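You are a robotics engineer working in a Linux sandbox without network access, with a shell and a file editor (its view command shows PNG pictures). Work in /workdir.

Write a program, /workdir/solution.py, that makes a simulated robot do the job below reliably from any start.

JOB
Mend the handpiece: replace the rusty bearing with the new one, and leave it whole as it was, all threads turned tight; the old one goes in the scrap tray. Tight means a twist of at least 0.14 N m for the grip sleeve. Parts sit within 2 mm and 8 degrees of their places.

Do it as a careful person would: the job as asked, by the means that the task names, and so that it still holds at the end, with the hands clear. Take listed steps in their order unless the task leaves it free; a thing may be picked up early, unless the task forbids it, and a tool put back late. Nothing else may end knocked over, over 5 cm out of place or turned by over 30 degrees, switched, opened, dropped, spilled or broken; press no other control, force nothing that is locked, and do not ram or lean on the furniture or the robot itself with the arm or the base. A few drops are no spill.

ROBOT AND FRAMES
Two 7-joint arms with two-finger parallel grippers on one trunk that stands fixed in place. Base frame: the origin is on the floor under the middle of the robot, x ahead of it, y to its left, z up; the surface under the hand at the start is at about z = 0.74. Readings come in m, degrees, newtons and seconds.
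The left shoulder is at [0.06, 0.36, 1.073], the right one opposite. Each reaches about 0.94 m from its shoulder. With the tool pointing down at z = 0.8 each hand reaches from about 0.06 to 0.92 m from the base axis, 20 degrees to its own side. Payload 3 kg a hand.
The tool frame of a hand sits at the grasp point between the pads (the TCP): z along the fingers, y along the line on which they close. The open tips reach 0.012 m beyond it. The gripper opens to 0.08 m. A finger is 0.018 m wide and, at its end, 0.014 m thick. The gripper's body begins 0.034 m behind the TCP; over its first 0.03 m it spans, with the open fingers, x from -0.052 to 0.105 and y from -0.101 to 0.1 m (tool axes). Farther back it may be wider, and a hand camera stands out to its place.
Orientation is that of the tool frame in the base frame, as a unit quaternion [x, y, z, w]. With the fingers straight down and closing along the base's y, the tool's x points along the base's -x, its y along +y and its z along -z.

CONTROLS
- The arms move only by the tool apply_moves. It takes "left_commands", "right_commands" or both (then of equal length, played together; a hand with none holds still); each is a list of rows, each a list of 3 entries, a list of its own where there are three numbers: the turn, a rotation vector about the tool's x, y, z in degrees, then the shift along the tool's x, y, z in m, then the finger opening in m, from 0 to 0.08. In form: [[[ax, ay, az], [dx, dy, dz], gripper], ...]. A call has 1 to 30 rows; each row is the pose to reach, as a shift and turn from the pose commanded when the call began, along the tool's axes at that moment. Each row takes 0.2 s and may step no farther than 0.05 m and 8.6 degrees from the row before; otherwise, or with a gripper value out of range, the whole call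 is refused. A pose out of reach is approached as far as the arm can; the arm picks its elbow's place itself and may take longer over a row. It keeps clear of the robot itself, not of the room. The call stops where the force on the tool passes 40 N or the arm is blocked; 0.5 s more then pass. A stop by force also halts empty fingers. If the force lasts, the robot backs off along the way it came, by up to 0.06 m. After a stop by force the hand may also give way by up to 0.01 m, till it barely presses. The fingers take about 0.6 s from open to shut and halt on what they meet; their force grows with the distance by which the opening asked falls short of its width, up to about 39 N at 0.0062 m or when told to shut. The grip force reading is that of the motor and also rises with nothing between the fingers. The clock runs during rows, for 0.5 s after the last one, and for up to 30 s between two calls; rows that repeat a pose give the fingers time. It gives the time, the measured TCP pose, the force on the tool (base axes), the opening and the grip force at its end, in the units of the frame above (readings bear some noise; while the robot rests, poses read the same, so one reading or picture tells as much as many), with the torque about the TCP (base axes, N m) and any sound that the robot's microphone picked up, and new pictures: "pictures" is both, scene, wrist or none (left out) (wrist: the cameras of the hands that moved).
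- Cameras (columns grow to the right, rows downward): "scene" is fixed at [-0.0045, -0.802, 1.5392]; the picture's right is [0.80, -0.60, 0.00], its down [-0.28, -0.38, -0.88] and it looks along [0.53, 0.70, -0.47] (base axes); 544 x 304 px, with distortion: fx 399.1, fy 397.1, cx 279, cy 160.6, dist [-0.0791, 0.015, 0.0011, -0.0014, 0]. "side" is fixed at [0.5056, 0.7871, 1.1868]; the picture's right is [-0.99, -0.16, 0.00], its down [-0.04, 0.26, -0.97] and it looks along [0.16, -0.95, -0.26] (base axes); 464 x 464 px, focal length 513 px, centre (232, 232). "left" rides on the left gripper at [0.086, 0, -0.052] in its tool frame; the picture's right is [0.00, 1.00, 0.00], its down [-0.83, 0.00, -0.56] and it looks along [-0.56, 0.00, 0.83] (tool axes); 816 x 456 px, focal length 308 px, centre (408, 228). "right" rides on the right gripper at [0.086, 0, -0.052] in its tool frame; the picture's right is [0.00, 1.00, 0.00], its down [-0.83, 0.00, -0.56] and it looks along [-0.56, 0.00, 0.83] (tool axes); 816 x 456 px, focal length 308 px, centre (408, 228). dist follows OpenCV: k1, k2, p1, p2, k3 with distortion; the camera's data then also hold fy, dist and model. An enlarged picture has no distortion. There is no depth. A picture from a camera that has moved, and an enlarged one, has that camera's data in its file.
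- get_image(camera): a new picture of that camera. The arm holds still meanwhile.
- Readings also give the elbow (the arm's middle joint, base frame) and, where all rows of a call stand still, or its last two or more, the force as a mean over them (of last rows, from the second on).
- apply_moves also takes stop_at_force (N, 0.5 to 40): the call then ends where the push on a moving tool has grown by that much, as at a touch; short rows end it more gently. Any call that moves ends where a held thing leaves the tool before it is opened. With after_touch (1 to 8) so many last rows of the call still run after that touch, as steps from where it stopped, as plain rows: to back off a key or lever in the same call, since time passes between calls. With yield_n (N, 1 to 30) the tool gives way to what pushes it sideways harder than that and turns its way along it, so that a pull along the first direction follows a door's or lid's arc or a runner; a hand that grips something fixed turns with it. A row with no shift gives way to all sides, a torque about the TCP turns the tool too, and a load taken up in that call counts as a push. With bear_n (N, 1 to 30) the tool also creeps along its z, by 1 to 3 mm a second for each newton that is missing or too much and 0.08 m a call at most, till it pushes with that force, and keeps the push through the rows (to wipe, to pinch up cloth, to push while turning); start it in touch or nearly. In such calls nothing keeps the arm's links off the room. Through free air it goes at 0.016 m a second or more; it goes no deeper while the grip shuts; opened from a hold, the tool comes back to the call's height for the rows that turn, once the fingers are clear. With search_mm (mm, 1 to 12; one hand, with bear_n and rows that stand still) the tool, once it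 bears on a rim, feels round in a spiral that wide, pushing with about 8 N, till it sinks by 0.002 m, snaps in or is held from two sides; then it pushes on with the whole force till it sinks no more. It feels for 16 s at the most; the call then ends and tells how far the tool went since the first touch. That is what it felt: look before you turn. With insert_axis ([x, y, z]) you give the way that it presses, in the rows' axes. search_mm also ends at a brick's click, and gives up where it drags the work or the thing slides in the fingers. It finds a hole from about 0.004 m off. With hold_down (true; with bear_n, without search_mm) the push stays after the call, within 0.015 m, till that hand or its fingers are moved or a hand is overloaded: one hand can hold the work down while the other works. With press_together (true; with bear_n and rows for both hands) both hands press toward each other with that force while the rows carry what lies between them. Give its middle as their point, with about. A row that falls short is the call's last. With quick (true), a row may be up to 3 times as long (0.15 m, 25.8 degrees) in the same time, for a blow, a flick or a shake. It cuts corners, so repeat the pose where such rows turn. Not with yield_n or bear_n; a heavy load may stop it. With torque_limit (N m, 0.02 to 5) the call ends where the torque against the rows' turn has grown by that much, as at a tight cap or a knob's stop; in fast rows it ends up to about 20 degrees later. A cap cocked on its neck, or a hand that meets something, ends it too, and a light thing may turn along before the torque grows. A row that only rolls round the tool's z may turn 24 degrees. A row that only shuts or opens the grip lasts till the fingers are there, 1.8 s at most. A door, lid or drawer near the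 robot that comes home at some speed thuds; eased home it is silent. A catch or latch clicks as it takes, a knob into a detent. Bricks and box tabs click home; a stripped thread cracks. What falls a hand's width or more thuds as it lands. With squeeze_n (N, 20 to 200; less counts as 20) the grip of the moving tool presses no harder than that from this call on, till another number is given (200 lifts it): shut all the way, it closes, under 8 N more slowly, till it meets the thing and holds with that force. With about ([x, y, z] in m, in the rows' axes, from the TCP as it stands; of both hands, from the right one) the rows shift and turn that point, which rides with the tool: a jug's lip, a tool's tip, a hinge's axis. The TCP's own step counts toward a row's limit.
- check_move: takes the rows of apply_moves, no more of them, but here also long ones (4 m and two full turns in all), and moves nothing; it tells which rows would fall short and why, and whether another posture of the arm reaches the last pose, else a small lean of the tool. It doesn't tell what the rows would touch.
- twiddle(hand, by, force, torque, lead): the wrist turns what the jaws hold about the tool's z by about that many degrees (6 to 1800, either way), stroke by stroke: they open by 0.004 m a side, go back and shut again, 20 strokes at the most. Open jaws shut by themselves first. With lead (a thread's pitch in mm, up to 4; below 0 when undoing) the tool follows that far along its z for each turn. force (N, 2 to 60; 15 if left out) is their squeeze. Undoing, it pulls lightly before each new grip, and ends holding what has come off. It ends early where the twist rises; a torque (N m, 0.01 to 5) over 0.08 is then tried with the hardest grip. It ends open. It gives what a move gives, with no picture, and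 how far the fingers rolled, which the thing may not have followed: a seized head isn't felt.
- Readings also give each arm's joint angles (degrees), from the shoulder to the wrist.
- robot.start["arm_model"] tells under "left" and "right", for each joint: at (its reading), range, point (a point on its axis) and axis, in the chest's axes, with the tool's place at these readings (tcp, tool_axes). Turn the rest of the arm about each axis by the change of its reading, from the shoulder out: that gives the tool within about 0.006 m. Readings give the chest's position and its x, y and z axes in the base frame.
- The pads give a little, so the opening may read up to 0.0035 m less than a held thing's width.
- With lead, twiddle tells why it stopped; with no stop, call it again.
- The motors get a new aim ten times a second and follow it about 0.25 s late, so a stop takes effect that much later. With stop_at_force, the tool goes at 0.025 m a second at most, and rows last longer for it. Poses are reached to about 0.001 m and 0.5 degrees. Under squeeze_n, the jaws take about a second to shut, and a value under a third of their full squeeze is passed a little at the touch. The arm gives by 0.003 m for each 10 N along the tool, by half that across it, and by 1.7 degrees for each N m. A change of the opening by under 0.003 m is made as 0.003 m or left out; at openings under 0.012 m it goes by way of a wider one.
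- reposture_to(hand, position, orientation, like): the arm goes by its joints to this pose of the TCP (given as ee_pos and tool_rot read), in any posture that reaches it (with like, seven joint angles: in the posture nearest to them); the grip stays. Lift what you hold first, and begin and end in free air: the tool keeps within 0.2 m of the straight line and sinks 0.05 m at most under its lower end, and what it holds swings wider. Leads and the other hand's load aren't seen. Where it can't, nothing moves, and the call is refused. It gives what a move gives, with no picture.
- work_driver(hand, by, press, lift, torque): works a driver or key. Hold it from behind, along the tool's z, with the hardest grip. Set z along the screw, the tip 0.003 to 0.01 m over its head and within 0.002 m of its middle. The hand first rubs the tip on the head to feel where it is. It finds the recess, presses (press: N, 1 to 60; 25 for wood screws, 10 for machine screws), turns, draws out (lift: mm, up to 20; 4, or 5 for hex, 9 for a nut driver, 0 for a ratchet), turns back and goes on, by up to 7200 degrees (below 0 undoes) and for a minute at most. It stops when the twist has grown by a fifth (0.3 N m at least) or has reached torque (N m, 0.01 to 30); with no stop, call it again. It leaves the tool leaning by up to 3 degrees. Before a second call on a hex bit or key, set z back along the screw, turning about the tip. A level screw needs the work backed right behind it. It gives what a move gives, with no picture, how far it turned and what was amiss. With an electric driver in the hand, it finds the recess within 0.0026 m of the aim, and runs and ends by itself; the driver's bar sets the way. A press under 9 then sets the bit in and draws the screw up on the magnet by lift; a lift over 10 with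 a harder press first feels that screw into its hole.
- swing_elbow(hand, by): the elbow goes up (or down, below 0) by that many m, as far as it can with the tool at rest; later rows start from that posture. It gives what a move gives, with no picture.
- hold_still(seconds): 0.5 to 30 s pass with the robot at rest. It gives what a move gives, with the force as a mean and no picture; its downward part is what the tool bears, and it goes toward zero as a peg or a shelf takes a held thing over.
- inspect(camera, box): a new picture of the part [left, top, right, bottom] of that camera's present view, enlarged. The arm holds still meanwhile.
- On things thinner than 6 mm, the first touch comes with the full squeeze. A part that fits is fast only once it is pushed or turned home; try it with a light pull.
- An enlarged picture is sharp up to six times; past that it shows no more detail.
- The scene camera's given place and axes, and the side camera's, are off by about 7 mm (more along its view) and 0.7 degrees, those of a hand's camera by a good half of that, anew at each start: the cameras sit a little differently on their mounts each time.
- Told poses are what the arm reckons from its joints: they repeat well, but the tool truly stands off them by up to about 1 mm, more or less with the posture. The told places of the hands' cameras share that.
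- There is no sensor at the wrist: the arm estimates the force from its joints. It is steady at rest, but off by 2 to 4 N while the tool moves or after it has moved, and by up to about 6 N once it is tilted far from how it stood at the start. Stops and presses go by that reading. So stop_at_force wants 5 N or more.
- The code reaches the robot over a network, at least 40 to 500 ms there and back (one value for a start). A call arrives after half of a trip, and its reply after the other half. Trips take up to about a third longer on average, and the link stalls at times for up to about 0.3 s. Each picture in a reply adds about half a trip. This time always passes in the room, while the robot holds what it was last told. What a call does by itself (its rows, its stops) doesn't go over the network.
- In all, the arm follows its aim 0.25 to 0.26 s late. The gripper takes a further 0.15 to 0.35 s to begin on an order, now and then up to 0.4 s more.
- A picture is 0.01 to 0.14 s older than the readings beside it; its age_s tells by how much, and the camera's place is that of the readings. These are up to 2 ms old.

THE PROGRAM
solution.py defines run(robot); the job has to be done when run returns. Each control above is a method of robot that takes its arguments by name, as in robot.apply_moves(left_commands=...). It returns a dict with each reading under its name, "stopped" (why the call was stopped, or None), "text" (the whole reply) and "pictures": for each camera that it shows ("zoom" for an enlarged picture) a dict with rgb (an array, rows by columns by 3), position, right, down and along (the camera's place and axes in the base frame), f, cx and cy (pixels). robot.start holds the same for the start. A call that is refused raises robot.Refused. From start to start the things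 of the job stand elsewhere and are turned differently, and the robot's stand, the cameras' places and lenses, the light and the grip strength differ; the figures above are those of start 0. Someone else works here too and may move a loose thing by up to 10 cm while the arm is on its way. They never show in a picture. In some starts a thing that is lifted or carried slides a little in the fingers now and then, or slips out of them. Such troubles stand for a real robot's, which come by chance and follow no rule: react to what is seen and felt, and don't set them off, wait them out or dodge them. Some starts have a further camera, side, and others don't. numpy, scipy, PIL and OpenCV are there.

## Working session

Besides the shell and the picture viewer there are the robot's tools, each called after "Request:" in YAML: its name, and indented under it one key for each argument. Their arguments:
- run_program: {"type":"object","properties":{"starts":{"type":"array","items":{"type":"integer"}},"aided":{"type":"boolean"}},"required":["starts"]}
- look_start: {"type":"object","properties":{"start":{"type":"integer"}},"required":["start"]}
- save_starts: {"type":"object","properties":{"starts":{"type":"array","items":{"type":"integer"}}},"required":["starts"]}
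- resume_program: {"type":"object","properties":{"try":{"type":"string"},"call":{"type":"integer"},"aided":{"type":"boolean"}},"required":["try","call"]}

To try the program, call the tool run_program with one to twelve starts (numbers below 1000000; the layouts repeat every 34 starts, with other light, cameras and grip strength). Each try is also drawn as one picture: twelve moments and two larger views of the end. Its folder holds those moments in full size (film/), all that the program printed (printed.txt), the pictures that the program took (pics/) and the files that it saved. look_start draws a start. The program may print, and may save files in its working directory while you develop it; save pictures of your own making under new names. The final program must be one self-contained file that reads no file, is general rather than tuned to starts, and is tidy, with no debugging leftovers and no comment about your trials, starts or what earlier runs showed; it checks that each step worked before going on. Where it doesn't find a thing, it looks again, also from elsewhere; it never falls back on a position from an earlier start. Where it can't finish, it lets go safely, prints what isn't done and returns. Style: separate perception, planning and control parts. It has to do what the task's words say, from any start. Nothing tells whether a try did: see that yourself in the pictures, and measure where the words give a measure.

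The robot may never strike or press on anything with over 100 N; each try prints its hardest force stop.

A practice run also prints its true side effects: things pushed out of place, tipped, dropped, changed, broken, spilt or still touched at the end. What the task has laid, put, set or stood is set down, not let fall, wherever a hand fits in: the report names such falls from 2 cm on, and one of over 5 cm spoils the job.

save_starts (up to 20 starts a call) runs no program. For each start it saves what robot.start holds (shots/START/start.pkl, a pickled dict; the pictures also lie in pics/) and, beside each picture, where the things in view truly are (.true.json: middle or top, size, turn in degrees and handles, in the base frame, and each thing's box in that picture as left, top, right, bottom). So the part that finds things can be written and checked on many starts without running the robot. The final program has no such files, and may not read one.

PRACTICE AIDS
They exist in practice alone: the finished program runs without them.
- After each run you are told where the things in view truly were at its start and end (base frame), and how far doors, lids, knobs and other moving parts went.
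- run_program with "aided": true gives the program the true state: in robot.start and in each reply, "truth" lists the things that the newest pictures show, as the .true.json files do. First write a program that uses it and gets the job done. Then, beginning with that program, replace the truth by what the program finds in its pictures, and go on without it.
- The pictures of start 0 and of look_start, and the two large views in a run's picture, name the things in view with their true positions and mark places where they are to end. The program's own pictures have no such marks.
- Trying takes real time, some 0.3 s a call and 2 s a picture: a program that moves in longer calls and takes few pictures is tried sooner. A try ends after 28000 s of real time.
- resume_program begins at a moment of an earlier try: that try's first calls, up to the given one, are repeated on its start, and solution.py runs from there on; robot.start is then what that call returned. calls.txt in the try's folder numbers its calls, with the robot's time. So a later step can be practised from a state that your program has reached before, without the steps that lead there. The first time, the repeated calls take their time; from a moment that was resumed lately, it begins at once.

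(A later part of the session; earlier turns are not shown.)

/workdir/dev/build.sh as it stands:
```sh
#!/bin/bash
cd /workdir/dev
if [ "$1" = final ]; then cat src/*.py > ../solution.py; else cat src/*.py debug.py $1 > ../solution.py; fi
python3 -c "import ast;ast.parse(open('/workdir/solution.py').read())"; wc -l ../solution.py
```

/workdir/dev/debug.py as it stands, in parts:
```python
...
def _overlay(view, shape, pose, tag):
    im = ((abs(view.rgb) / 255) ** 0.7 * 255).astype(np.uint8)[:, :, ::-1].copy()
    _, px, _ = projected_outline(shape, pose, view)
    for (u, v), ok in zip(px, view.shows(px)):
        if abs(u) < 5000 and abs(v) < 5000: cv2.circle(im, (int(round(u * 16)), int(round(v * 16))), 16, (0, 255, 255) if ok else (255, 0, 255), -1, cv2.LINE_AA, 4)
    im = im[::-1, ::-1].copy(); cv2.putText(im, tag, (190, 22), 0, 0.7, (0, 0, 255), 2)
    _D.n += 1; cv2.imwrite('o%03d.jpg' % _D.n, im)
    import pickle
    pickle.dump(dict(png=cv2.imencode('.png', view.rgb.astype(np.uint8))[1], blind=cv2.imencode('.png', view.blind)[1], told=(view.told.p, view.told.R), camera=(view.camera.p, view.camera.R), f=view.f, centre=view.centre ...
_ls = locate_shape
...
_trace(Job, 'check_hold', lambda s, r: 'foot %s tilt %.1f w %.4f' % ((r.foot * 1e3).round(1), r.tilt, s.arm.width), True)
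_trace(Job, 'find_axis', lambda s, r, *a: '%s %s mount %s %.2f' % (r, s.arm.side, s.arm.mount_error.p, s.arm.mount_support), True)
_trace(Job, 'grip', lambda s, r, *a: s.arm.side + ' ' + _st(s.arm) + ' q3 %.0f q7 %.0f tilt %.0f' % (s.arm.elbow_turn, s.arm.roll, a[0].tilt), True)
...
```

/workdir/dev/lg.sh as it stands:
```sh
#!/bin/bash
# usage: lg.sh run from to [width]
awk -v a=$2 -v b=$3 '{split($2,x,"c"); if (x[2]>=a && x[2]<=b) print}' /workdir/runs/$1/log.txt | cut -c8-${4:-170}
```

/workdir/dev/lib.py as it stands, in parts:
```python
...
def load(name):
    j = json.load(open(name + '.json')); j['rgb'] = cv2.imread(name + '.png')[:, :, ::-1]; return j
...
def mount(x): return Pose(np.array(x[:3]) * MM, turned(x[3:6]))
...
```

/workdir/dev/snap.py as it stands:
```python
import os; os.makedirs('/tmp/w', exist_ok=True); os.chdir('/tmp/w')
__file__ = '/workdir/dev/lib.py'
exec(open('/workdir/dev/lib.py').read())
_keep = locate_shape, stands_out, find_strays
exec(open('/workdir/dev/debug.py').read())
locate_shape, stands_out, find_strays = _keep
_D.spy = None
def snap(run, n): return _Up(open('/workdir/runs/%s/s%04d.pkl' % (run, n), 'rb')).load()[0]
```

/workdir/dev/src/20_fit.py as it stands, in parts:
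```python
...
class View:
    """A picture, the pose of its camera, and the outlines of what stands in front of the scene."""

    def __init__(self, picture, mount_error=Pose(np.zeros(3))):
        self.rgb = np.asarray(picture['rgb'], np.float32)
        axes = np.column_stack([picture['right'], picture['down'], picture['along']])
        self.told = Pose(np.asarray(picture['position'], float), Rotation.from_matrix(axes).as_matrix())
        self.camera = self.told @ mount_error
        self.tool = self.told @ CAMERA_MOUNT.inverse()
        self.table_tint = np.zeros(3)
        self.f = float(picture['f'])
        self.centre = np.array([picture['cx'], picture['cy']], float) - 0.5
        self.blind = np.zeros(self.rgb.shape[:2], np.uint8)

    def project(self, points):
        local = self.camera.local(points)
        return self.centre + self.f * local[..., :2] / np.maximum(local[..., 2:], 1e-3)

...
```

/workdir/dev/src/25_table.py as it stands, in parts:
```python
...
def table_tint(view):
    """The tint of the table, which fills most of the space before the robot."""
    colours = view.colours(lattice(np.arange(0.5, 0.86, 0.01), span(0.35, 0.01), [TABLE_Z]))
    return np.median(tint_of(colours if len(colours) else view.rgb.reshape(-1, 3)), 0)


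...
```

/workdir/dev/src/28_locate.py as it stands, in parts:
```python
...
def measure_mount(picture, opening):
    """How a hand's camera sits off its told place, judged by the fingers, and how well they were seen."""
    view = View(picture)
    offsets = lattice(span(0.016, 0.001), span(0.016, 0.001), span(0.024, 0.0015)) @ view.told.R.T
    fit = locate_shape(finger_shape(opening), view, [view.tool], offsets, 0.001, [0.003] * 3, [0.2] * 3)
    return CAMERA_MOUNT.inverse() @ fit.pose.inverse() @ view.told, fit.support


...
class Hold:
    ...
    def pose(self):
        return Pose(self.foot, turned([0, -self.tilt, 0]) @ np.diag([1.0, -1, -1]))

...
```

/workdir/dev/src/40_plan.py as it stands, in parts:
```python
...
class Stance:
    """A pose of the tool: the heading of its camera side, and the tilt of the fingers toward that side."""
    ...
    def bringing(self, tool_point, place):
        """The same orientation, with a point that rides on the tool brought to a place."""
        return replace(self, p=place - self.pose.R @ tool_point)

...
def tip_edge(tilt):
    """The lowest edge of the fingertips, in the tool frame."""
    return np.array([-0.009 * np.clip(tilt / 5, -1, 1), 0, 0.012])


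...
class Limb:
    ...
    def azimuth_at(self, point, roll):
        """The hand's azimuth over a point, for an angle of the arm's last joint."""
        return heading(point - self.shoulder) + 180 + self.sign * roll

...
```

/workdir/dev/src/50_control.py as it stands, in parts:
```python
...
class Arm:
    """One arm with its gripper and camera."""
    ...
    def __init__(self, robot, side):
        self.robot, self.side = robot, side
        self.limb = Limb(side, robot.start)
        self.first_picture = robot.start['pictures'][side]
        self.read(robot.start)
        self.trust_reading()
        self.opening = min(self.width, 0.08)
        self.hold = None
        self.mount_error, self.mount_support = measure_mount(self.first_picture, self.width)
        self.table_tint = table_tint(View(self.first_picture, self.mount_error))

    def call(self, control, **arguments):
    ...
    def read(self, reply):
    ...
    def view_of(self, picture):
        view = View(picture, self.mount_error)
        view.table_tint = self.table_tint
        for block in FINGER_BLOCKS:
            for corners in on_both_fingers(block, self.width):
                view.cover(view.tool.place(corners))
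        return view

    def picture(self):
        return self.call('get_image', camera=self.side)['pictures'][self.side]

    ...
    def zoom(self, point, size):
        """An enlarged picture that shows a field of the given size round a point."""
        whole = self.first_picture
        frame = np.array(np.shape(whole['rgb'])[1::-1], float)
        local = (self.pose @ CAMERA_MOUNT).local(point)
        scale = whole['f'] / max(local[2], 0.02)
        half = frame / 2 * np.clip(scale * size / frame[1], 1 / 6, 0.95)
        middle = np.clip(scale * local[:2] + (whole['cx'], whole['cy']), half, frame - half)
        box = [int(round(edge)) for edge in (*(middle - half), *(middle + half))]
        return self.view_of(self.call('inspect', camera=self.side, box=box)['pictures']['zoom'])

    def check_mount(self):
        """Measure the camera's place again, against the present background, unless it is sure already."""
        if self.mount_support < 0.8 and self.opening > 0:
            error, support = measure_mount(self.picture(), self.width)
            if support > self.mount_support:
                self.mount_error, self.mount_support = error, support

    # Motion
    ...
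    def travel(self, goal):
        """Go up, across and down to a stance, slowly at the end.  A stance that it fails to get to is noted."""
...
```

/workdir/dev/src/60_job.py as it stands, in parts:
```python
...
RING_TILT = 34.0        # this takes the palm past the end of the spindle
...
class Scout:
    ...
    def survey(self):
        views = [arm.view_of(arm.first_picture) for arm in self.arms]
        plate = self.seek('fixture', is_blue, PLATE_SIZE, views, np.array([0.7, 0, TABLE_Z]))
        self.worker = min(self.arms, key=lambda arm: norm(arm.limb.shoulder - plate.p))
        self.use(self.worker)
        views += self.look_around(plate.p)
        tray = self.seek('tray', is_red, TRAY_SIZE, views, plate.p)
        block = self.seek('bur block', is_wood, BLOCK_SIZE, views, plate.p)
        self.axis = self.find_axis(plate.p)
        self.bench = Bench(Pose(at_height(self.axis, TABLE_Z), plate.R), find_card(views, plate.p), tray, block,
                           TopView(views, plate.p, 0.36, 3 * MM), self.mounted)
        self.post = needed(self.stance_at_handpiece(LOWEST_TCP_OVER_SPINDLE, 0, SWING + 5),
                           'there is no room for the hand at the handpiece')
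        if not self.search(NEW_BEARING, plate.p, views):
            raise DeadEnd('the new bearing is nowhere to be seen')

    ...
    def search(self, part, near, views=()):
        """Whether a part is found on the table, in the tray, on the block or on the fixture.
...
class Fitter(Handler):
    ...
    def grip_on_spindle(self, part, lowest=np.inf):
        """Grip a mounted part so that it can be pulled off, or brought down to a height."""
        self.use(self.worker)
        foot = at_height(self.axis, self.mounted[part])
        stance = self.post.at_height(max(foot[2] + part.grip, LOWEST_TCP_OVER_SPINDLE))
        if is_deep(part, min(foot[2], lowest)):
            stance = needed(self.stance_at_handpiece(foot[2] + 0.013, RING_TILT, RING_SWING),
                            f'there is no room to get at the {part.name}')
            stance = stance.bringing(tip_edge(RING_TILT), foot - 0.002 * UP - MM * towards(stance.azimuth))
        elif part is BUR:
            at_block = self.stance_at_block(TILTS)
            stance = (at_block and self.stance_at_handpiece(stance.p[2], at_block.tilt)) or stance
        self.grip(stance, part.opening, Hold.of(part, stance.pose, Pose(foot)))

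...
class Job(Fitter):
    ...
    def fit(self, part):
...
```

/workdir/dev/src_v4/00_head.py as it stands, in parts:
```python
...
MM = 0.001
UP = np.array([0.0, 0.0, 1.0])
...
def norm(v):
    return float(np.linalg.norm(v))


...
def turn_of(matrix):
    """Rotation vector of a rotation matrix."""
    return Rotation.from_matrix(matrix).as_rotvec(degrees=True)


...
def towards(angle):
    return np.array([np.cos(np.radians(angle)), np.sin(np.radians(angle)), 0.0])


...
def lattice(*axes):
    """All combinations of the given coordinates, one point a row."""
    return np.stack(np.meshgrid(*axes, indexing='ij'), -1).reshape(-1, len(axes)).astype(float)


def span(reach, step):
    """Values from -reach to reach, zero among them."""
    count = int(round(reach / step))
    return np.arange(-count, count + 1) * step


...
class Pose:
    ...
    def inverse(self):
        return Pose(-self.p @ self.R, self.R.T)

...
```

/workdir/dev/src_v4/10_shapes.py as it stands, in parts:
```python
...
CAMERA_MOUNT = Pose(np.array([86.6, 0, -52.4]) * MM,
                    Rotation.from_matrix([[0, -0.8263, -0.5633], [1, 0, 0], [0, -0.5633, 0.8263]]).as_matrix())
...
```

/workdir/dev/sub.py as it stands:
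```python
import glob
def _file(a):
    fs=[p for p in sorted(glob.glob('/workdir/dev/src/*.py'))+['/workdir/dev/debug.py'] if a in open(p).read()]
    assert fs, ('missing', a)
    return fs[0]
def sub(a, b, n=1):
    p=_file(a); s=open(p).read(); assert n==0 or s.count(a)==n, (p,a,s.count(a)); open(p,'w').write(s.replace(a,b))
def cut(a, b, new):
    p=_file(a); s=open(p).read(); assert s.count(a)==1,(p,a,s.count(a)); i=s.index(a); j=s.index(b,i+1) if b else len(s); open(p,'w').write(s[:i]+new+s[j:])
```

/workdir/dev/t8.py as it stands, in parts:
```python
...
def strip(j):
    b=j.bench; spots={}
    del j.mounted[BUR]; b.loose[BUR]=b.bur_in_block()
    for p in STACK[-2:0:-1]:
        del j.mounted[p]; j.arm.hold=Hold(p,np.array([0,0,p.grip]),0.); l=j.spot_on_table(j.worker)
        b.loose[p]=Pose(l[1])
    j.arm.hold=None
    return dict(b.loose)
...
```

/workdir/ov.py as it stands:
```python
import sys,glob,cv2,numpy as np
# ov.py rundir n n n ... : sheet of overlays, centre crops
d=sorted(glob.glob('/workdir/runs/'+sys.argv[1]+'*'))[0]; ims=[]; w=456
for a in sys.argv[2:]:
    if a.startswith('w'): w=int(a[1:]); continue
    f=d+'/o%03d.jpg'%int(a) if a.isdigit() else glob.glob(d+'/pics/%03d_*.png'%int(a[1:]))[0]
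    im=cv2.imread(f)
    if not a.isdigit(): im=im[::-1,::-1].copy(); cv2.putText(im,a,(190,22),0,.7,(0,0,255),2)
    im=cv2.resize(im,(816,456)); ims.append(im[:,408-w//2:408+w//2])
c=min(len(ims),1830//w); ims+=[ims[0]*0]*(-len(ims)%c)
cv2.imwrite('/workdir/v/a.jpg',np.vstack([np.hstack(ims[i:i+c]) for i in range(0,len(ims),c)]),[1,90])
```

```bash
cd /workdir && cat > /tmp/t3.py <<'E'
exec(open('/workdir/dev/snap.py').read())
for k in sorted(map(int,os.listdir('/workdir/shots'))):
    s=pickle.load(open(f'/workdir/shots/{k}/start.pkl','rb')); o=[]
    for side in ('left','right'):
        tool=Pose(np.array(s[side+'_ee_pos']),Rotation.from_quat(s[side+'_tool_rot']).as_matrix())
        v=View(s['pictures'][side]); m=tool.inverse()@v.told
        o+=[(m.p*1e3).round(1),turn_of(CAMERA_MOUNT.R.T@m.R).round(2),s['pictures'][side]['f']]
    if k<4 or k>30 or abs(o[0]-[86.6,0,-52.4]).max()>0.3: print(k,*o)
s=pickle.load(open('/workdir/shots/125/start.pkl','rb')); print(s['text'][:900])
E
python3 /tmp/t3.py
```

```text
0 [ 86.1   0.1 -52.3] [-0.01  0.13  0.05] 308.3 [ 85.8  -0.1 -52.5] [-0.    0.09  0.03] 308.3
1 [ 86.4   0.2 -52. ] [ 0.07 -0.03  0.05] 308.3 [ 86.4   0.5 -52.9] [ 0.12  0.02 -0.01] 308.3
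2 [ 86.8   0.3 -52.6] [ 0.02 -0.    0.06] 308.3 [ 87.2   0.3 -52.9] [-0.    0.01  0.1 ] 308.3
3 [ 86.4   0.3 -52.4] [-0.07 -0.04 -0.03] 308.3 [ 85.8   0.9 -52.6] [-0.03  0.01 -0.02] 308.3
5 [ 86.6  -0.4 -52.3] [ 0.05  0.03 -0.04] 308.3 [ 87.   -0.6 -52.6] [ 0.09  0.04 -0.02] 308.3
7 [ 86.2   0.5 -52.6] [ 0.14 -0.08 -0.02] 308.3 [ 86.4   1.1 -52.7] [ 0.09 -0.11  0.01] 308.3
8 [ 86.1   0.7 -52.5] [ 0.01 -0.   -0.04] 308.3 [ 86.7   0.8 -52.5] [ 0.    0.01 -0.07] 308.3
9 [ 86.1   0.4 -52.4] [ 0.01  0.09 -0.06] 308.3 [ 86.4   0.9 -52.7] [ 0.06  0.   -0.02] 308.3
10 [ 86.5   0.4 -52.3] [0.08 0.06 0.02] 308.3 [ 86.9   0.6 -52.6] [0.06 0.1  0.04] 308.3
11 [ 86.5   0.7 -52.4] [ 0.09 -0.    0.04] 308.3 [ 86.9   0.7 -52.8] [0.07 0.   0.09] 308.3
12 [ 84.2  -0.1 -49.9] [-0.04 -0.02  0.12] 308.3 [ 85.5   0.2 -52.8] [0.02 0.02 0.06] 308.3
13 [ 86.3   0.4 -52.2] [ 0.05 -0.   -0.06] 308.3 [ 86.3   0.9 -52.8] [ 0.11 -0.02 -0.03] 308.3
14 [ 86.9  -0.1 -52.5] [ 0.07 -0.02 -0.01] 308.3 [ 87.1  -0.5 -52.6] [ 0.12 -0.04  0.04] 308.3
15 [ 86.4   0.4 -52.4] [ 0.17 -0.09  0.03] 308.3 [ 87.    0.2 -52.5] [ 0.17 -0.1   0.05] 308.3
16 [ 86.    0.2 -52.5] [ 0.13 -0.01 -0.01] 308.3 [ 85.9   0.6 -52.7] [0.09 0.   0.01] 308.3
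17 [ 86.4  -0.6 -52.4] [0.1  0.04 0.05] 308.3 [ 86.5  -0.6 -52.3] [0.03 0.01 0.08] 308.3
19 [ 86.7  -0.4 -52.4] [ 0.1  -0.   -0.02] 308.3 [ 86.8  -0.4 -52.7] [ 0.15 -0.03 -0.04] 308.3
20 [ 86.1  -0.3 -52.6] [0.03 0.04 0.04] 308.3 [ 85.8  -0.4 -52.7] [0.01 0.04 0.04] 308.3
22 [ 86.    0.4 -52.2] [ 0.05 -0.01  0.03] 308.3 [ 85.9   0.2 -52.5] [ 0.07 -0.03  0.04] 308.3
23 [ 86.9   0.4 -52.6] [ 0.02 -0.05 -0.09] 308.3 [ 87.1   0.4 -52.7] [ 0.03 -0.02 -0.06] 308.3
24 [ 87.   -0.3 -52.4] [ 0.04  0.03 -0.01] 308.3 [ 86.8  -0.4 -52.7] [ 0.08  0.01 -0.05] 308.3
26 [ 86.2   0.4 -52.6] [ 0.14 -0.02  0.02] 308.3 [ 86.    0.5 -52.4] [ 0.08 -0.06 -0.04] 308.3
27 [ 86.2   0.2 -52.1] [ 0.01 -0.02 -0.01] 308.3 [ 85.6  -0.2 -52.6] [ 0.11  0.03 -0.04] 308.3
29 [ 85.9   0.1 -52.4] [ 0.02 -0.13  0.02] 308.3 [ 85.9   0.7 -52.6] [-0.   -0.1  -0.02] 308.3
30 [ 86.9  -0.5 -52.7] [0.08 0.01 0.04] 308.3 [ 86.8  -1.1 -52.9] [ 0.09 -0.04 -0.02] 308.3
31 [ 85.9   0.1 -52.6] [0.07 0.03 0.01] 308.3 [ 85.3   0.1 -52.9] [0.14 0.08 0.02] 308.3
32 [ 85.9  -0.2 -52.2] [ 0.06 -0.03 -0.01] 308.3 [ 85.5  -0.4 -52.8] [ 0.03 -0.04 -0.04] 308.3
33 [ 86.9  -0.2 -52.4] [ 0.05 -0.01  0.03] 308.3 [ 86.9  -0.5 -52.3] [ 0.07 -0.01  0.02] 308.3
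117 [ 86.8   0.5 -52.5] [0.05 0.02 0.06] 308.3 [ 87.5  -0.2 -52.7] [0.07 0.03 0.04] 308.3
125 [ 89.6  -0.1 -50.3] [ 0.1   0.03 -0.05] 308.3 [ 86.9  -0.3 -53. ] [ 0.13  0.05 -0.01] 308.3
time_s: 0.0
left_ee_pos: [0.4715, 0.2482, 1.1083]
left_tool_rot: [0.0, 1.0, 0.0, 0.0]
left_wrist_force: [0.0, 0.0, 0.0]
left_wrist_torque: [0.0, 0.0, 0.0]
left_width: 0.0799
left_grasp_force: 0.0
left_joint angles: [6.0, -23.0, 8.3, 136.8, 3.6, 66.0, 12.2]
left_elbow: [0.011, 0.3531, 1.396]
right_ee_pos: [0.5148, -0.2336, 1.1482]
right_tool_rot: [0.0, 1.0, 0.0, 0.0]
right_wrist_force: [0.0, 0.0, 0.0]
right_wrist_torque: [0.0, 0.0, 0.0]
right_width: 0.0799
right_grasp_force: 0.0
right_joint angles: [6.2, -15.9, 8.5, 124.3, 2.4, 71.5, 13.5]
right_elbow: [0.05, -0.349, 1.399]
chest position: [-0.0002, -0.0, 1.0731]
chest axes: [[1.0, -0.0002, 0.0], [0.0002, 1.0, 0.0], [0.0, 0.0, 1.0]]
```

```bash
cd /workdir && cat > dev/x5.py <<'E'

def run(robot):
    arm = Arm(robot, 'left')
    def show(tag):
        r = robot.get_image(camera='left'); v = View(r['pictures']['left'])
        keep = arm.pose; arm.read(r) if 'left_ee_pos' in r else None
        m = arm.pose.inverse() @ v.told
        print(tag, (m.p * 1e3).round(2), turn_of(CAMERA_MOUNT.R.T @ m.R).round(2), 'world', ((v.told.p - (arm.pose @ CAMERA_MOUNT).p) * 1e3).round(2), 'moved %.2f' % (1e3 * norm(keep.p - arm.pose.p)))
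    show('start')
    for p, roll, tilt in (((.7, .1, 1.0), 0, 0), ((.7, .1, 1.0), -85, 0), ((.7, .1, 1.0), -170, 0), ((.7, .1, 1.0), 90, 0), ((.55, .3, 1.0), 0, 0), ((.55, .3, .85), 0, 0), ((.55, .3, .85), 0, 40), ((.55, .3, .85), -170, 40), ((.5, .0, .95), 0, 0)):
        p = np.array(p); arm.travel(Stance(p, arm.limb.azimuth_at(p, roll), tilt)); show((p[0], p[1], p[2], roll, tilt).__repr__().replace('np.float64', ''))
E
dev/build.sh x5.py
```

```text
2607 ../solution.py
```

Request:
run_program:
  starts: [125,30]
  aided: true

```text
start 125: the program ran to its end; ended at 64 s after 29 calls; force stops 0; side effects: none; picture: runs/061_start125/film.png
truly, at the start (base frame, m): bearing middle [0.752, -0.093, 0.743], turned 11.0 degrees; grip sleeve middle [0.69, 0.07, 0.842], turned -90.0 degrees; nose cone middle [0.69, 0.07, 0.877], turned -90.0 degrees; grinding bur middle [0.69, 0.07, 0.892], turned -90.0 degrees; scrap tray top [0.7, -0.18, 0.744], turned -90.0 degrees; scrap tray middle [0.7, -0.18, 0.751], turned -90.0 degrees
truly, at the end (base frame, m): bearing middle [0.752, -0.093, 0.743], turned 11.0 degrees; grip sleeve middle [0.69, 0.07, 0.842], turned -90.0 degrees; nose cone middle [0.69, 0.07, 0.877], turned -90.0 degrees; grinding bur middle [0.69, 0.07, 0.892], turned -90.0 degrees; scrap tray top [0.7, -0.18, 0.744], turned -90.0 degrees; scrap tray middle [0.7, -0.18, 0.751], turned -90.0 degrees; bur block middle [0.77, 0.27, 0.75], turned -90.0 degrees; leaflet middle [0.919, -0.024, 0.873], turned -94.0 degrees
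start [ 89.7   0.  -50.3] [ 0.1   0.03 -0.05] world [-3.1  0.  -2.1] moved 0.00
((0.7), (0.1), (1.0), 0, 0) [ 89.36   0.05 -50.37] [ 0.13  0.02 -0.04] world [-2.53  1.1  -2.03] moved 0.00
((0.7), (0.1), (1.0), -85, 0) [ 88.57  -0.28 -50.56] [ 0.1   0.01 -0.13] world [ 0.31  1.97 -1.84] moved 0.00
((0.7), (0.1), (1.0), -170, 0) [ 88.88   0.17 -50.53] [-0.05  0.01 -0.12] world [ 2.21 -0.65 -1.86] moved 0.00
((0.7), (0.1), (1.0), 90, 0) [ 89.43   0.24 -50.25] [ 0.05  0.04 -0.13] world [-1.28 -2.54 -2.14] moved 0.00
((0.55), (0.3), (1.0), 0, 0) [ 89.69  -0.19 -50.13] [ 0.12 -0.01  0.01] world [-3.09  0.17 -2.26] moved 0.00
((0.55), (0.3), (0.85), 0, 0) [ 89.6   -0.07 -50.23] [ 0.12 -0.01  0.01] world [-2.99  0.27 -2.16] moved 0.00
((0.55), (0.3), (0.85), 0, 40) [ 89.64  -0.35 -50.4 ] [ 0.08 -0.04 -0.04] world [-3.63  0.1   0.42] moved 0.00
((0.55), (0.3), (0.85), -170, 40) [ 88.89   0.13 -50.75] [ 0.07  0.05 -0.05] world [2.82 0.02 0.19] moved 0.00
((0.5), (0.0), (0.95), 0, 0) [ 89.21  -0.39 -50.35] [ 0.15 -0.08 -0.06] world [-2.28  1.36 -2.04] moved 0.00

start 30: the program ran to its end; ended at 64 s after 29 calls; force stops 0; side effects: none; picture: runs/061_start30/film.png
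truly, at the start (base frame, m): bearing middle [0.673, 0.102, 0.743], turned 108.0 degrees; grip sleeve middle [0.74, 0.22, 0.842], turned -90.0 degrees; nose cone middle [0.74, 0.22, 0.877], turned -90.0 degrees; grinding bur middle [0.74, 0.22, 0.892], turned -90.0 degrees; scrap tray top [0.747, 0.0, 0.744], turned -171.0 degrees; scrap tray middle [0.747, 0.0, 0.751], turned -171.0 degrees
truly, at the end (base frame, m): bearing middle [0.673, 0.102, 0.743], turned 108.0 degrees; grip sleeve middle [0.74, 0.22, 0.842], turned -90.0 degrees; nose cone middle [0.74, 0.22, 0.877], turned -90.0 degrees; grinding bur middle [0.74, 0.22, 0.892], turned -90.0 degrees; scrap tray top [0.747, 0.0, 0.744], turned -171.0 degrees; scrap tray middle [0.747, 0.0, 0.751], turned -171.0 degrees
start [ 86.9  -0.5 -52.7] [0.08 0.01 0.03] world [-0.3 -0.5  0.3] moved 0.00
((0.7), (0.1), (1.0), 0, 0) [ 86.58  -0.68 -52.26] [0.03 0.05 0.01] world [-0.24 -0.64 -0.14] moved 0.00
((0.7), (0.1), (1.0), -85, 0) [ 86.15  -0.35 -52.12] [ 0.08 -0.03  0.  ] world [-0.47 -0.32 -0.28] moved 0.00
((0.7), (0.1), (1.0), -170, 0) [ 86.35   0.68 -52.53] [ 0.1  -0.04  0.08] world [-0.38 -0.62  0.13] moved 0.00
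((0.7), (0.1), (1.0), 90, 0) [ 87.12   0.12 -52.44] [0.03 0.05 0.05] world [-0.3  -0.44  0.04] moved 0.00
((0.55), (0.3), (1.0), 0, 0) [ 86.56  -0.29 -52.34] [0.09 0.05 0.05] world [ 0.   -0.29 -0.06] moved 0.00
((0.55), (0.3), (0.85), 0, 0) [ 87.05  -0.45 -51.94] [0.1  0.03 0.06] world [-0.5  -0.39 -0.46] moved 0.00
((0.55), (0.3), (0.85), 0, 40) [ 86.99  -0.14 -52.1 ] [-0.04 -0.02  0.07] world [-0.5  -0.08  0.02] moved 0.00
((0.55), (0.3), (0.85), -170, 40) [ 86.68   0.3  -52.55] [0.11 0.07 0.08] world [-0.02 -0.3   0.16] moved 0.00
((0.5), (0.0), (0.95), 0, 0) [ 86.42  -0.46 -52.28] [-0.05  0.02  0.03] world [-0.16 -0.47 -0.12] moved 0.00
```

```bash
cd /workdir && dev/lg.sh 059_start123 212 262 170; echo; dev/lg.sh 059_start116 352 372 170; dev/lg.sh 059_start116 425 440 170; echo;  dev/lg.sh 059_start119 305 330 170
```

```text
c213      fit o042 rusty bearing sup 0.73 seen 1.00 at [0.7902 0.1682 0.8274] lean 1.3 err [ 0.2 -1.9  0.9] tilt 1
c219    TROUBLE in grip : the fingers did not close on the rusty bearing
c219 > recover rusty bearing
c219  > release 
c220  > find rusty bearing
c223      fit o043 rusty bearing sup 0.81 seen 1.00 at [0.7903 0.1683 0.8271] lean 1.0 err [ 0.3 -1.7  0.6] tilt 1
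c223 > scrap rusty bearing
c223  > take_off rusty bearing
c228    TROUBLE in grip : the fingers did not close on the rusty bearing
c228 > recover rusty bearing
c228  > release 
c229  > find rusty bearing
c232      fit o044 rusty bearing sup 0.78 seen 1.00 at [0.7902 0.1683 0.8272] lean 1.0 err [ 0.3 -1.7  0.7] tilt 1
c232 > scrap rusty bearing
c232  > take_off rusty bearing
c237    TROUBLE in grip : the fingers did not close on the rusty bearing
c237 > recover rusty bearing
c237  > release 
c238  > find rusty bearing
c241      fit o045 rusty bearing sup 0.79 seen 1.00 at [0.7903 0.1683 0.8272] lean 1.0 err [ 0.3 -1.7  0.7] tilt 1
c241 > scrap rusty bearing
c241  > take_off rusty bearing
c245     grip  left p [0.7904 0.1684 0.8398] lag 1.0 w 0.0151 q3 -2 q7 -71 tilt 34
c248     wring  p [0.7904 0.1688 0.8586] lag -2.2 w 0.0149
c253      fit o046 rusty bearing sup 0.74 seen 1.00 at [0.7903 0.1687 0.8464] lean 0.6 err [ 0.3 -1.3  0.9] tilt 1
c256     grip  left p [0.7909 0.1683 0.8589] lag 0.3 w 0.0157 q3 -5 q7 -2 tilt 0
c262     wring  p [0.7906 0.1684 0.899 ] lag 0.5 w 0.0148

c353      fit o068 spring sup 0.47 seen 1.00 at [0.5706 0.2527 0.7461] lean 90.9 err [-1.2 -2.9  1. ] tilt 0
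c354      fit o069 spring sup 0.55 seen 1.00 at [0.5694 0.2601 0.746 ] lean 90.3 err [-0.6 -2.8  0.9] tilt 0
c354      fit o070 spring sup 0.47 seen 1.00 at [0.5737 0.259  0.74  ] lean 0.0 err [-0.3 -1.  -0.1] tilt 0
c354      stands_out 0.88
c355     choose_grasp spring az 144 tilt -26 p [0.572  0.2582 0.7548] skew 0 shift 0 off 0 hold 64 left room 27.8
c362     grip  left p [0.5713 0.2577 0.755 ] lag 0.2 w 0.0109 q3 1 q7 -129 tilt -26
c364       fit o071 spring sup 0.19 seen 0.86 at [0.5804 0.2522 0.7692] lean 89.5 err [ 3.4 -2.9  0.2] tilt 0
c365       fit o072 spring sup 0.28 seen 0.79 at [0.5758 0.2559 0.7702] lean 89.5 err [-1.2  0.9  1.3] tilt 0
c365       fit o073 spring sup 0.34 seen 0.87 at [0.5767 0.2553 0.7691] lean 113.4 err [-0.   0.1 -1.9] tilt 0
c365    TROUBLE in check_hold : the spring cannot be made out in the fingers
c365 > recover spring
c367      fit o074 spring sup 0.25 seen 0.88 at [0.5801 0.2525 0.9364] lean 89.6 err [ 4.1 -2.6 -0.5] tilt 0
c368      fit o075 spring sup 0.30 seen 0.83 at [0.5757 0.2557 0.9371] lean 89.5 err [-0.3  1.6  1.2] tilt 0
c368      fit o076 spring sup 0.34 seen 0.85 at [0.5834 0.25   0.9353] lean 113.9 err [ 7.7 -4.3 -2.7] tilt 0
c368   TROUBLE in check_hold : the spring cannot be made out in the fingers
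c368  > release 
c370     spot_on_table  az 74 tilt 32 p [0.5729 0.2562 0.7549]
c425      fit o083 spring sup 0.00 seen 1.00 at [0.5773 0.2639 0.746 ] lean 90.1 err [31.4 79.  -0. ] tilt 90
c426      fit o084 spring sup 0.00 seen 1.00 at [0.5798 0.2516 0.746 ] lean 90.0 err [34.  66.7 -0. ] tilt 90
c426      fit o085 spring sup 0.00 seen 1.00 at [0.5802 0.2392 0.74  ] lean 0.0 err [35.2 59.2 -1.1] tilt 90
c430      fit o086 spring sup 0.00 seen 1.00 at [0.5721 0.2563 0.746 ] lean 90.1 err [26.2 71.4 -0. ] tilt 90
c431      fit o087 spring sup 0.02 seen 0.94 at [0.5649 0.2796 0.746 ] lean 90.0 err [20.8 94.8 -0. ] tilt 90
c431      fit o088 spring sup 0.00 seen 0.91 at [0.5663 0.2747 0.74  ] lean 0.0 err [21.3 94.7 -1.1] tilt 90
c435      fit o089 spring sup 0.00 seen 1.00 at [0.5841 0.2663 0.746 ] lean 90.1 err [38.2 81.4 -0. ] tilt 90
c436      fit o090 spring sup 0.05 seen 0.90 at [0.5941 0.2723 0.746 ] lean 90.1 err [51.6 88.  -0. ] tilt 90
c436      fit o091 spring sup 0.02 seen 0.96 at [0.5928 0.2682 0.74  ] lean 0.0 err [47.8 88.2 -1.1] tilt 90
c436   TROUBLE in pick_up : the spring does not rest where it should
c436 > recover spring
c436  > release 
c437  > find spring
c437   > search spring
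c440       strays o092 ['[0.55  0.179] 10x10']

c306      fit o054 spacer sup 0.18 seen 1.00 at [0.5167 0.1152 0.74  ] lean 0.0 err [50.7 -4.8 -0. ] tilt 0
c307      fit o055 spacer sup 0.27 seen 1.00 at [0.4998 0.1167 0.746 ] lean 89.9 err [38.5 -7.  -0. ] tilt 0
c307      fit o056 spacer sup 0.22 seen 1.00 at [0.5167 0.1242 0.74  ] lean 0.0 err [50.7  4.2 -0. ] tilt 0
c311      fit o057 spacer sup 0.18 seen 1.00 at [0.5182 0.1157 0.74  ] lean 0.0 err [52.2 -4.3  0. ] tilt 0
c312      fit o058 spacer sup 0.22 seen 1.00 at [0.5215 0.1258 0.7461] lean 90.8 err [61.5  5.8  0. ] tilt 0
c312      fit o059 spacer sup 0.18 seen 1.00 at [0.5344 0.1013 0.74  ] lean 0.0 err [ 68.4 -18.7  -0. ] tilt 0
c316      fit o060 spacer sup 0.19 seen 1.00 at [0.5135 0.1167 0.74  ] lean 0.0 err [47.5 -3.3  0. ] tilt 0
c317      fit o061 spacer sup 0.23 seen 1.00 at [0.5227 0.1021 0.746 ] lean 90.3 err [ 51.  -19.9  -0. ] tilt 0
c317      fit o062 spacer sup 0.19 seen 1.00 at [0.5036 0.1283 0.74  ] lean 0.0 err [37.6  8.3  0. ] tilt 0
c317   TROUBLE in pick_up : the spacer does not rest where it should
c317 > recover spacer
c317  > release 
c318  > find spacer
c318   > search spacer
c321       strays o063 ['[0.467 0.118] 15x14']
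c324        fit o064 spacer sup 0.46 seen 1.00 at [0.4582 0.122  0.746 ] lean 90.4 err [-2.2 -0.2  0. ] tilt 0
c324        fit o065 spacer sup 0.80 seen 1.00 at [0.4664 0.1191 0.74  ] lean 0.0 err [ 0.4 -0.9 -0. ] tilt 0
c324        stands_out 1.00
c327        fit o066 spacer sup 0.79 seen 1.00 at [0.466  0.1186 0.74  ] lean 0.0 err [-0.  -1.4 -0. ] tilt 0
c327      identify spacer 0.7949764176765834 at [0.4667 0.1183 0.74  ]
c327 > fit spacer
c327  > pick_up spacer
c328     choose_grasp spacer az 144 tilt 0 p [0.466  0.1186 0.7565] skew 0 shift 0 off 0 hold 0 left room 35.4
```

```bash
cd /workdir && python3 - <<'E'
import glob,re
rows=[]
for f in sorted(glob.glob('runs/0[3-5]*/log.txt')):
    L=open(f).read().split('\n')
    for i,l in enumerate(L):
        if '> take_off rusty' in l and 'fit o' in L[i+1]:
            m=re.search(r'at \[\s*(\S+)\s+(\S+)\s+(\S+?)\s*\]',L[i+1])
            nx=L[i+2]
            g=re.search(r'lag (\S+) w (\S+)',nx)
            rows.append((round((float(m.group(3))-0.826)*1e3,1), f[5:17], g.groups() if g else nx[14:70].strip())); break
rows.sort()
for r in rows[:6]+rows[len(rows)//2-2:len(rows)//2+2]+rows[-14:]: print(r)
print(len(rows), [r for r in rows if isinstance(r[2],str)])
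E
grep -h "did not close" runs/0[3-5]*/log.txt | cut -c14- | sed 's/ *TROUBLE//; s/^[0-9 ]*//' | sort | uniq -c
```

```text
(-2.5, '059_start117', 'fit o142 rusty bearing sup 0.21 seen 1.00 at [0.7926')
(-1.5, '037_start66/', ('-0.1', '0.0155'))
(-1.3, '054_start112', ('0.3', '0.0156'))
(-1.0, '035_start61/', ('0.1', '0.0155'))
(-1.0, '059_start116', ('0.2', '0.0152'))
(-0.9, '038_start69/', ('-0.2', '0.0150'))
(0.0, '054_start105', ('0.1', '0.0150'))
(0.1, '035_start37/', ('0.4', '0.0151'))
(0.1, '035_start42/', ('-0.1', '0.0150'))
(0.1, '035_start60/', ('0.1', '0.0152'))
(0.6, '035_start45/', ('-0.1', '0.0150'))
(0.6, '037_start45/', ('0.8', '0.0150'))
(0.6, '044_start91/', ('0.0', '0.0160'))
(0.6, '059_start124', ('-0.0', '0.0150'))
(0.7, '038_start68/', ('-0.1', '0.0161'))
(0.7, '038_start77/', ('0.1', '0.0156'))
(0.7, '059_start126', ('0.3', '0.0152'))
(0.8, '044_start85/', ('0.3', '0.0157'))
(0.8, '044_start87/', ('0.6', '0.0153'))
(0.8, '059_start118', ('-0.0', '0.0158'))
(0.9, '044_start89/', ('0.3', '0.0149'))
(1.1, '044_start86/', ('0.2', '0.0149'))
(1.4, '054_start104', ('0.1', '0.0179'))
(1.4, '059_start123', 'TROUBLE in grip : the fingers did not close on the rust')
71 [(-2.5, '059_start117', 'fit o142 rusty bearing sup 0.21 seen 1.00 at [0.7926'), (1.4, '059_start123', 'TROUBLE in grip : the fingers did not close on the rust')]
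      3 in grip : the fingers did not close on the bur
      7 in grip : the fingers did not close on the nose cone
      3 in grip : the fingers did not close on the rusty bearing
      5 in grip : the fingers did not close on the spacer
      2 in grip : the fingers did not close on the spring
```

```bash
cd /workdir && cp -r dev/src dev/src_v5 && python3 - <<'E'
exec(open('dev/sub.py').read())
sub('''    """A picture, the pose of its camera, and the outlines of what stands in front of the scene."""

    def __init__(self, picture, mount_error=Pose(np.zeros(3))):
        self.rgb = np.asarray(picture['rgb'], np.float32)
        axes = np.column_stack([picture['right'], picture['down'], picture['along']])
        self.told = Pose(np.asarray(picture['position'], float), Rotation.from_matrix(axes).as_matrix())
        self.camera = self.told @ mount_error
        self.tool = self.told @ CAMERA_MOUNT.inverse()
''','''    """A picture from a hand, the pose of its camera, and the outlines of what stands in front of the scene.

    The camera's place is reckoned from that of the TCP, so that what is seen and where the hand goes agree.
    """

    def __init__(self, picture, tcp, mount):
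        self.rgb = np.asarray(picture['rgb'], np.float32)
        axes = np.column_stack([picture['right'], picture['down'], picture['along']])
        self.tool = Pose(tcp, Rotation.from_matrix(axes).as_matrix() @ CAMERA_MOUNT.R.T)
        self.camera = self.tool @ mount
''')
sub('''    """How a hand's camera sits off its told place, judged by the fingers, and how well they were seen."""
    view = View(picture)
    offsets = lattice(span(0.016, 0.001), span(0.016, 0.001), span(0.024, 0.0015)) @ view.told.R.T
''','''    """How a hand's camera sits in the tool frame, judged by the fingers, and how well they were seen."""
    view = View(picture, np.zeros(3), CAMERA_MOUNT)
    offsets = lattice(span(0.016, 0.001), span(0.016, 0.001), span(0.024, 0.0015)) @ view.camera.R.T
''')
sub("    return CAMERA_MOUNT.inverse() @ fit.pose.inverse() @ view.told, fit.support","    return fit.pose.inverse() @ view.camera, fit.support")
sub('''        self.first_picture = robot.start['pictures'][side]
''','')
sub('''        self.mount_error, self.mount_support = measure_mount(self.first_picture, self.width)
        self.table_tint = table_tint(View(self.first_picture, self.mount_error))
''','''        picture = robot.start['pictures'][side]
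        self.mount, self.mount_support = measure_mount(picture, self.width)
        self.table_tint = table_tint(View(picture, self.pose.p, self.mount))
        self.first_view = self.view_of(picture)
''')
sub("        view = View(picture, self.mount_error)\n","        view = View(picture, self.pose.p, self.mount)\n")
sub('''        whole = self.first_picture
        frame = np.array(np.shape(whole['rgb'])[1::-1], float)
        local = (self.pose @ CAMERA_MOUNT).local(point)
        scale = whole['f'] / max(local[2], 0.02)
''','''        whole = self.first_view
        frame = np.array(whole.rgb.shape[1::-1], float)
        local = (self.pose @ self.mount).local(point)
        scale = whole.f / max(local[2], 0.02)
''')
sub("scale * local[:2] + (whole['cx'], whole['cy']), half","scale * local[:2] + whole.centre, half")
sub('''            error, support = measure_mount(self.picture(), self.width)
            if support > self.mount_support:
                self.mount_error, self.mount_support = error, support
''','''            mount, support = measure_mount(self.picture(), self.width)
            if support > self.mount_support:
                self.mount, self.mount_support = mount, support
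''')
sub("[arm.view_of(arm.first_picture) for arm in self.arms]","[arm.first_view for arm in self.arms]")
sub('''            stance = stance.bringing(tip_edge(RING_TILT), foot - 0.002 * UP - MM * towards(stance.azimuth))
''','''            as_seen = foot + self.height_bias.get(part.shape, 0.0) * UP
            stance = stance.bringing(tip_edge(RING_TILT), as_seen - 0.002 * UP - MM * towards(stance.azimuth))
''')
s=open('dev/debug.py').read()
s=s.replace("told=(view.told.p, view.told.R)","told=((view.tool @ CAMERA_MOUNT).p, (view.tool @ CAMERA_MOUNT).R)").replace("s.arm.mount_error.p","s.arm.mount.p")
open('dev/debug.py','w').write(s)
E
grep -n "View(\|\.told\|mount_error" dev/*.py | grep -v "^dev/debug.py.*e.told" | cut -c1-150; dev/build.sh; python3 dev/undef.py; python3 ov.py 059_start116 67 68 69 70; dev/lg.sh 059_start116 345 353 150
```

```text
dev/cal1.py:5:    v=View(load('../runs/026_start16/'+n))
dev/cal2.py:6:    V=[View(load(f[:-4])) for f in sorted(glob.glob(f'../runs/026_start{st}/cal_*.png'))]
dev/cal2.py:11:        d.append(v.told.R.T@(np.array([*H,863])*MM-f.pose.p))
dev/cal3.py:9:    j=load(f'../runs/026_start{st}/fing_16'); v=View(j,mount(M[str(st)])); tool=v.told@told_mount(st,side).inverse(); w=j['width']
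dev/cal4.py:12:        j=load(f'../runs/026_start{st}/fing_{w}'); v=View(j); D.append((v,k,st,j['width']))
dev/cal4.py:13:def build(x): return [(v,mount(M[st]),fingers(x,w),(v.told@M0.inverse()).shifted(v.told.R@x[14+3*k:17+3*k]*MM)) for v,k,st,w in D]
dev/cal5.py:5:    v=View(j); tool=v.told@CAMERA_MOUNT.inverse()
dev/cal5.py:6:    f=locate_shape(finger_shape(w),v,[tool],lattice(span(.008,.0007),span(.008,.0007),span(.007,.001))@v.told.R.T,.0007,[.003]*3,[.2]*3)
dev/cal5.py:7:    E=CAMERA_MOUNT.inverse()@f.pose.inverse()@v.told
dev/e.py:23:            e = Trouble('test drop'); e.told = 1; raise e
dev/lib.py:28:        v, m, s, p = item; v.camera = v.told @ m; return projected_outline(s, p, v)[1:]
dev/lib.py:57:    return Pose(np.array(s[side + '_ee_pos']), Rotation.from_quat(s[side + '_tool_rot']).as_matrix()).inverse() @ View(s['pictures'][sid
dev/lib.py:61:        s = pickle.load(open(f'/workdir/shots/{st}/start.pkl', 'rb')); v = View(s['pictures'][side])
dev/lib.py:62:        f = locate_shape(finger_shape(s[side + '_width']), v, [v.told @ CAMERA_MOUNT.inverse()], lattice(span(.008,.0007),span(.008,.000
dev/lib.py:63:        _E[st, side] = CAMERA_MOUNT.inverse() @ f.pose.inverse() @ v.told
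dev/lib.py:67:    v = View(j, err_of(st, side)); v.E = err_of(st, side); v.tool = v.told @ CAMERA_MOUNT.inverse(); v.j = j
dev/lib.py:73:    v = View(dict(rgb=cv2.imdecode(d['png'], -1), position=d['told'][0], right=R[:, 0], down=R[:, 1], along=R[:, 2], f=d['f'], cx=d['cen
dev/t1.py:12:    v=View(p,E); v.table_tint=table_tint(v); tool=v.told@CAMERA_MOUNT.inverse()
dev/t2.py:6:    v=oview(run,n); v.tool=v.told@CAMERA_MOUNT.inverse(); t=[x for k,x in v.truth.items() if k.startswith('prel')]
dev/t5.py:19:    j.bench=b=Bench(Pose(H,P.R),C,Tr,B,TopView(V,H,.36,3*MM),j.mounted); b.loose[NEW_BEARING]=Pose(at_height(T['bearing']['centre'],TABLE
dev/t8.py:24:    j.bench=b=Bench(Pose(H,P.R),C,Tr,B,TopView(V,H,.36,3*MM),j.mounted); b.loose[NEW_BEARING]=Pose(at_height(T['bearing']['centre'],TABLE
dev/x5.py:5:        r = robot.get_image(camera='left'); v = View(r['pictures']['left'])
dev/x5.py:7:        m = arm.pose.inverse() @ v.told
dev/x5.py:8:        print(tag, (m.p * 1e3).round(2), turn_of(CAMERA_MOUNT.R.T @ m.R).round(2), 'world', ((v.told.p - (arm.pose @ CAMERA_MOUNT).p) * 1e
2600 ../solution.py
undefined []
unused []
unknown attrs []
long lines []
c345      fit o067 spacer sup 0.68 seen 1.00 at [0.7403 0.1703 0.8324] lean 0.4 err [ 0.3  0.3 -0.6] tilt 0
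c345    is_home spacer True off 0.0
c345 > fit spring
c345  > pick_up spring
c346     choose_grasp spring az 245 tilt -15 p [0.5716 0.2587 0.754 ] skew 0 shift 0 off 0 hold 74 left room 18.6
c353      fit o068 spring sup 0.47 seen 1.00 at [0.5706 0.2527 0.7461] lean 90.9 err [-1.2 -2.9  1. ] tilt 0
```

View /workdir/v/a.jpg

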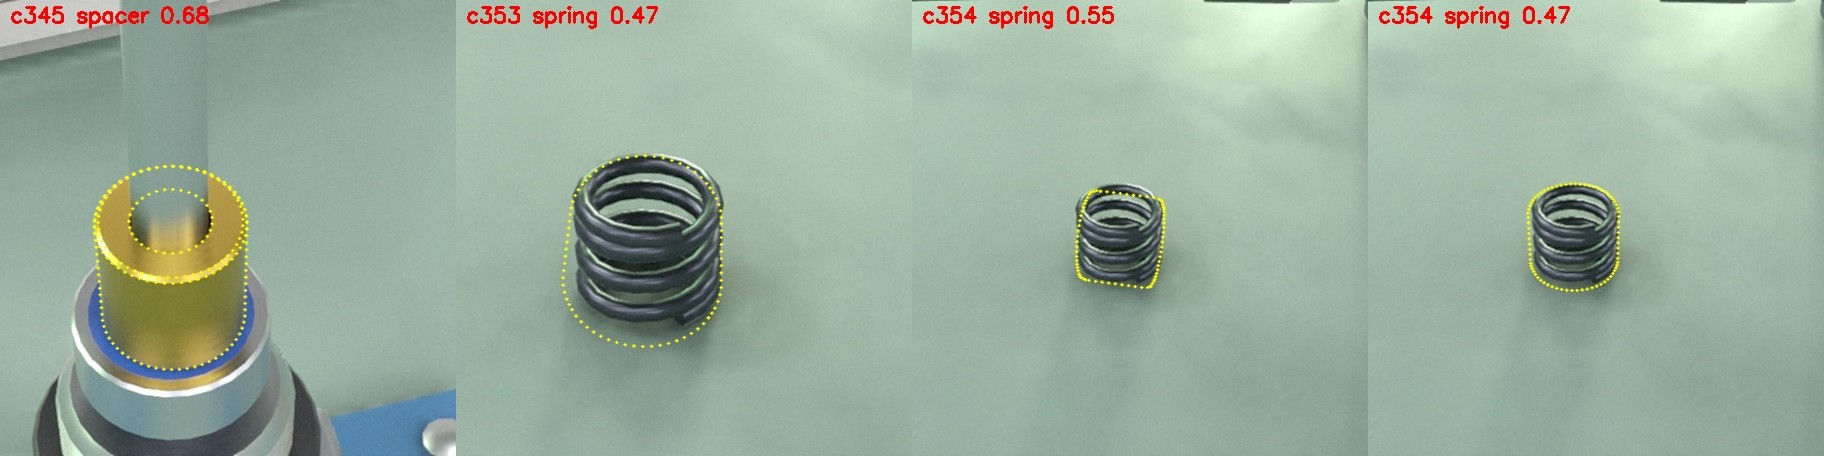

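```bash
cd /workdir && dev/lg.sh 059_start116 205 240 150 | grep -i "spring" | tail -8; python3 - <<'E'
import glob,re,numpy as np
st=[];ly=[];wrong=[]
for f in sorted(glob.glob('runs/0[3-5]*/log.txt')):
    if '117' in f or '125' in f: continue
    for l in open(f):
        m=re.search(r'fit o(\d+) spring sup (\S+) seen \S+ at \[\s*(\S+)\s+(\S+)\s+(\S+?)\s*\] lean (\S+) err \[(.*)\] tilt (\S+)',l)
        if not m or float(m.group(5))>0.752: continue
        e=np.array(m.group(7).split(),float); s=float(m.group(2)); lean=float(m.group(6)); t=float(m.group(8))
        if np.linalg.norm(e)>8: continue
        up=lean<10; tup=t<20 or t>160
        (st if up and tup else ly if not up and not tup else wrong).append((s,f[5:17],m.group(1),up))
for n,a in (('standing',st),('lying',ly),('wrong',wrong)):
    s=np.array([x[0] for x in a]); print(n,len(s),np.percentile(s,[0,5,25,50,75,95,100]))
print([x for x in wrong if x[0]>0.5])
E
```

```text
standing 202 [0.22  0.6   0.74  0.815 0.85  0.93  0.98 ]
lying 133 [0.38 0.46 0.52 0.6  0.69 0.8  0.84]
wrong 121 [0.3  0.34 0.39 0.44 0.51 0.64 0.75]
[(0.53, '037_start42/', '076', False), (0.59, '038_start69/', '042', False), (0.71, '038_start69/', '082', False), (0.56, '038_start69/', '108', True), (0.62, '038_start69/', '111', True), (0.54, '038_start69/', '125', True), (0.58, '038_start69/', '127', True), (0.64, '038_start69/', '142', True), (0.64, '038_start69/', '148', False), (0.53, '038_start78/', '128', False), (0.56, '044_start80/', '039', False), (0.62, '044_start81/', '104', False), (0.61, '044_start91/', '290', True), (0.51, '044_start91/', '293', True), (0.54, '044_start91/', '302', True), (0.58, '044_start91/', '312', True), (0.57, '044_start91/', '321', True), (0.56, '044_start91/', '331', True), (0.51, '046_start91/', '009',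 True), (0.57, '046_start91/', '015', False), (0.53, '054_start103', '044', False), (0.53, '054_start103', '072', False), (0.61, '054_start104', '124', True), (0.59, '054_start104', '126', True), (0.75, '054_start104', '127', True), (0.52, '054_start106', '121', True), (0.51, '054_start106', '314', True), (0.65, '054_start109', '065', False), (0.53, '057_start106', '011', True), (0.6, '059_start116', '040', False), (0.55, '059_start116', '069', False), (0.73, '059_start116', '107', True), (0.75, '059_start116', '108', True)]
```

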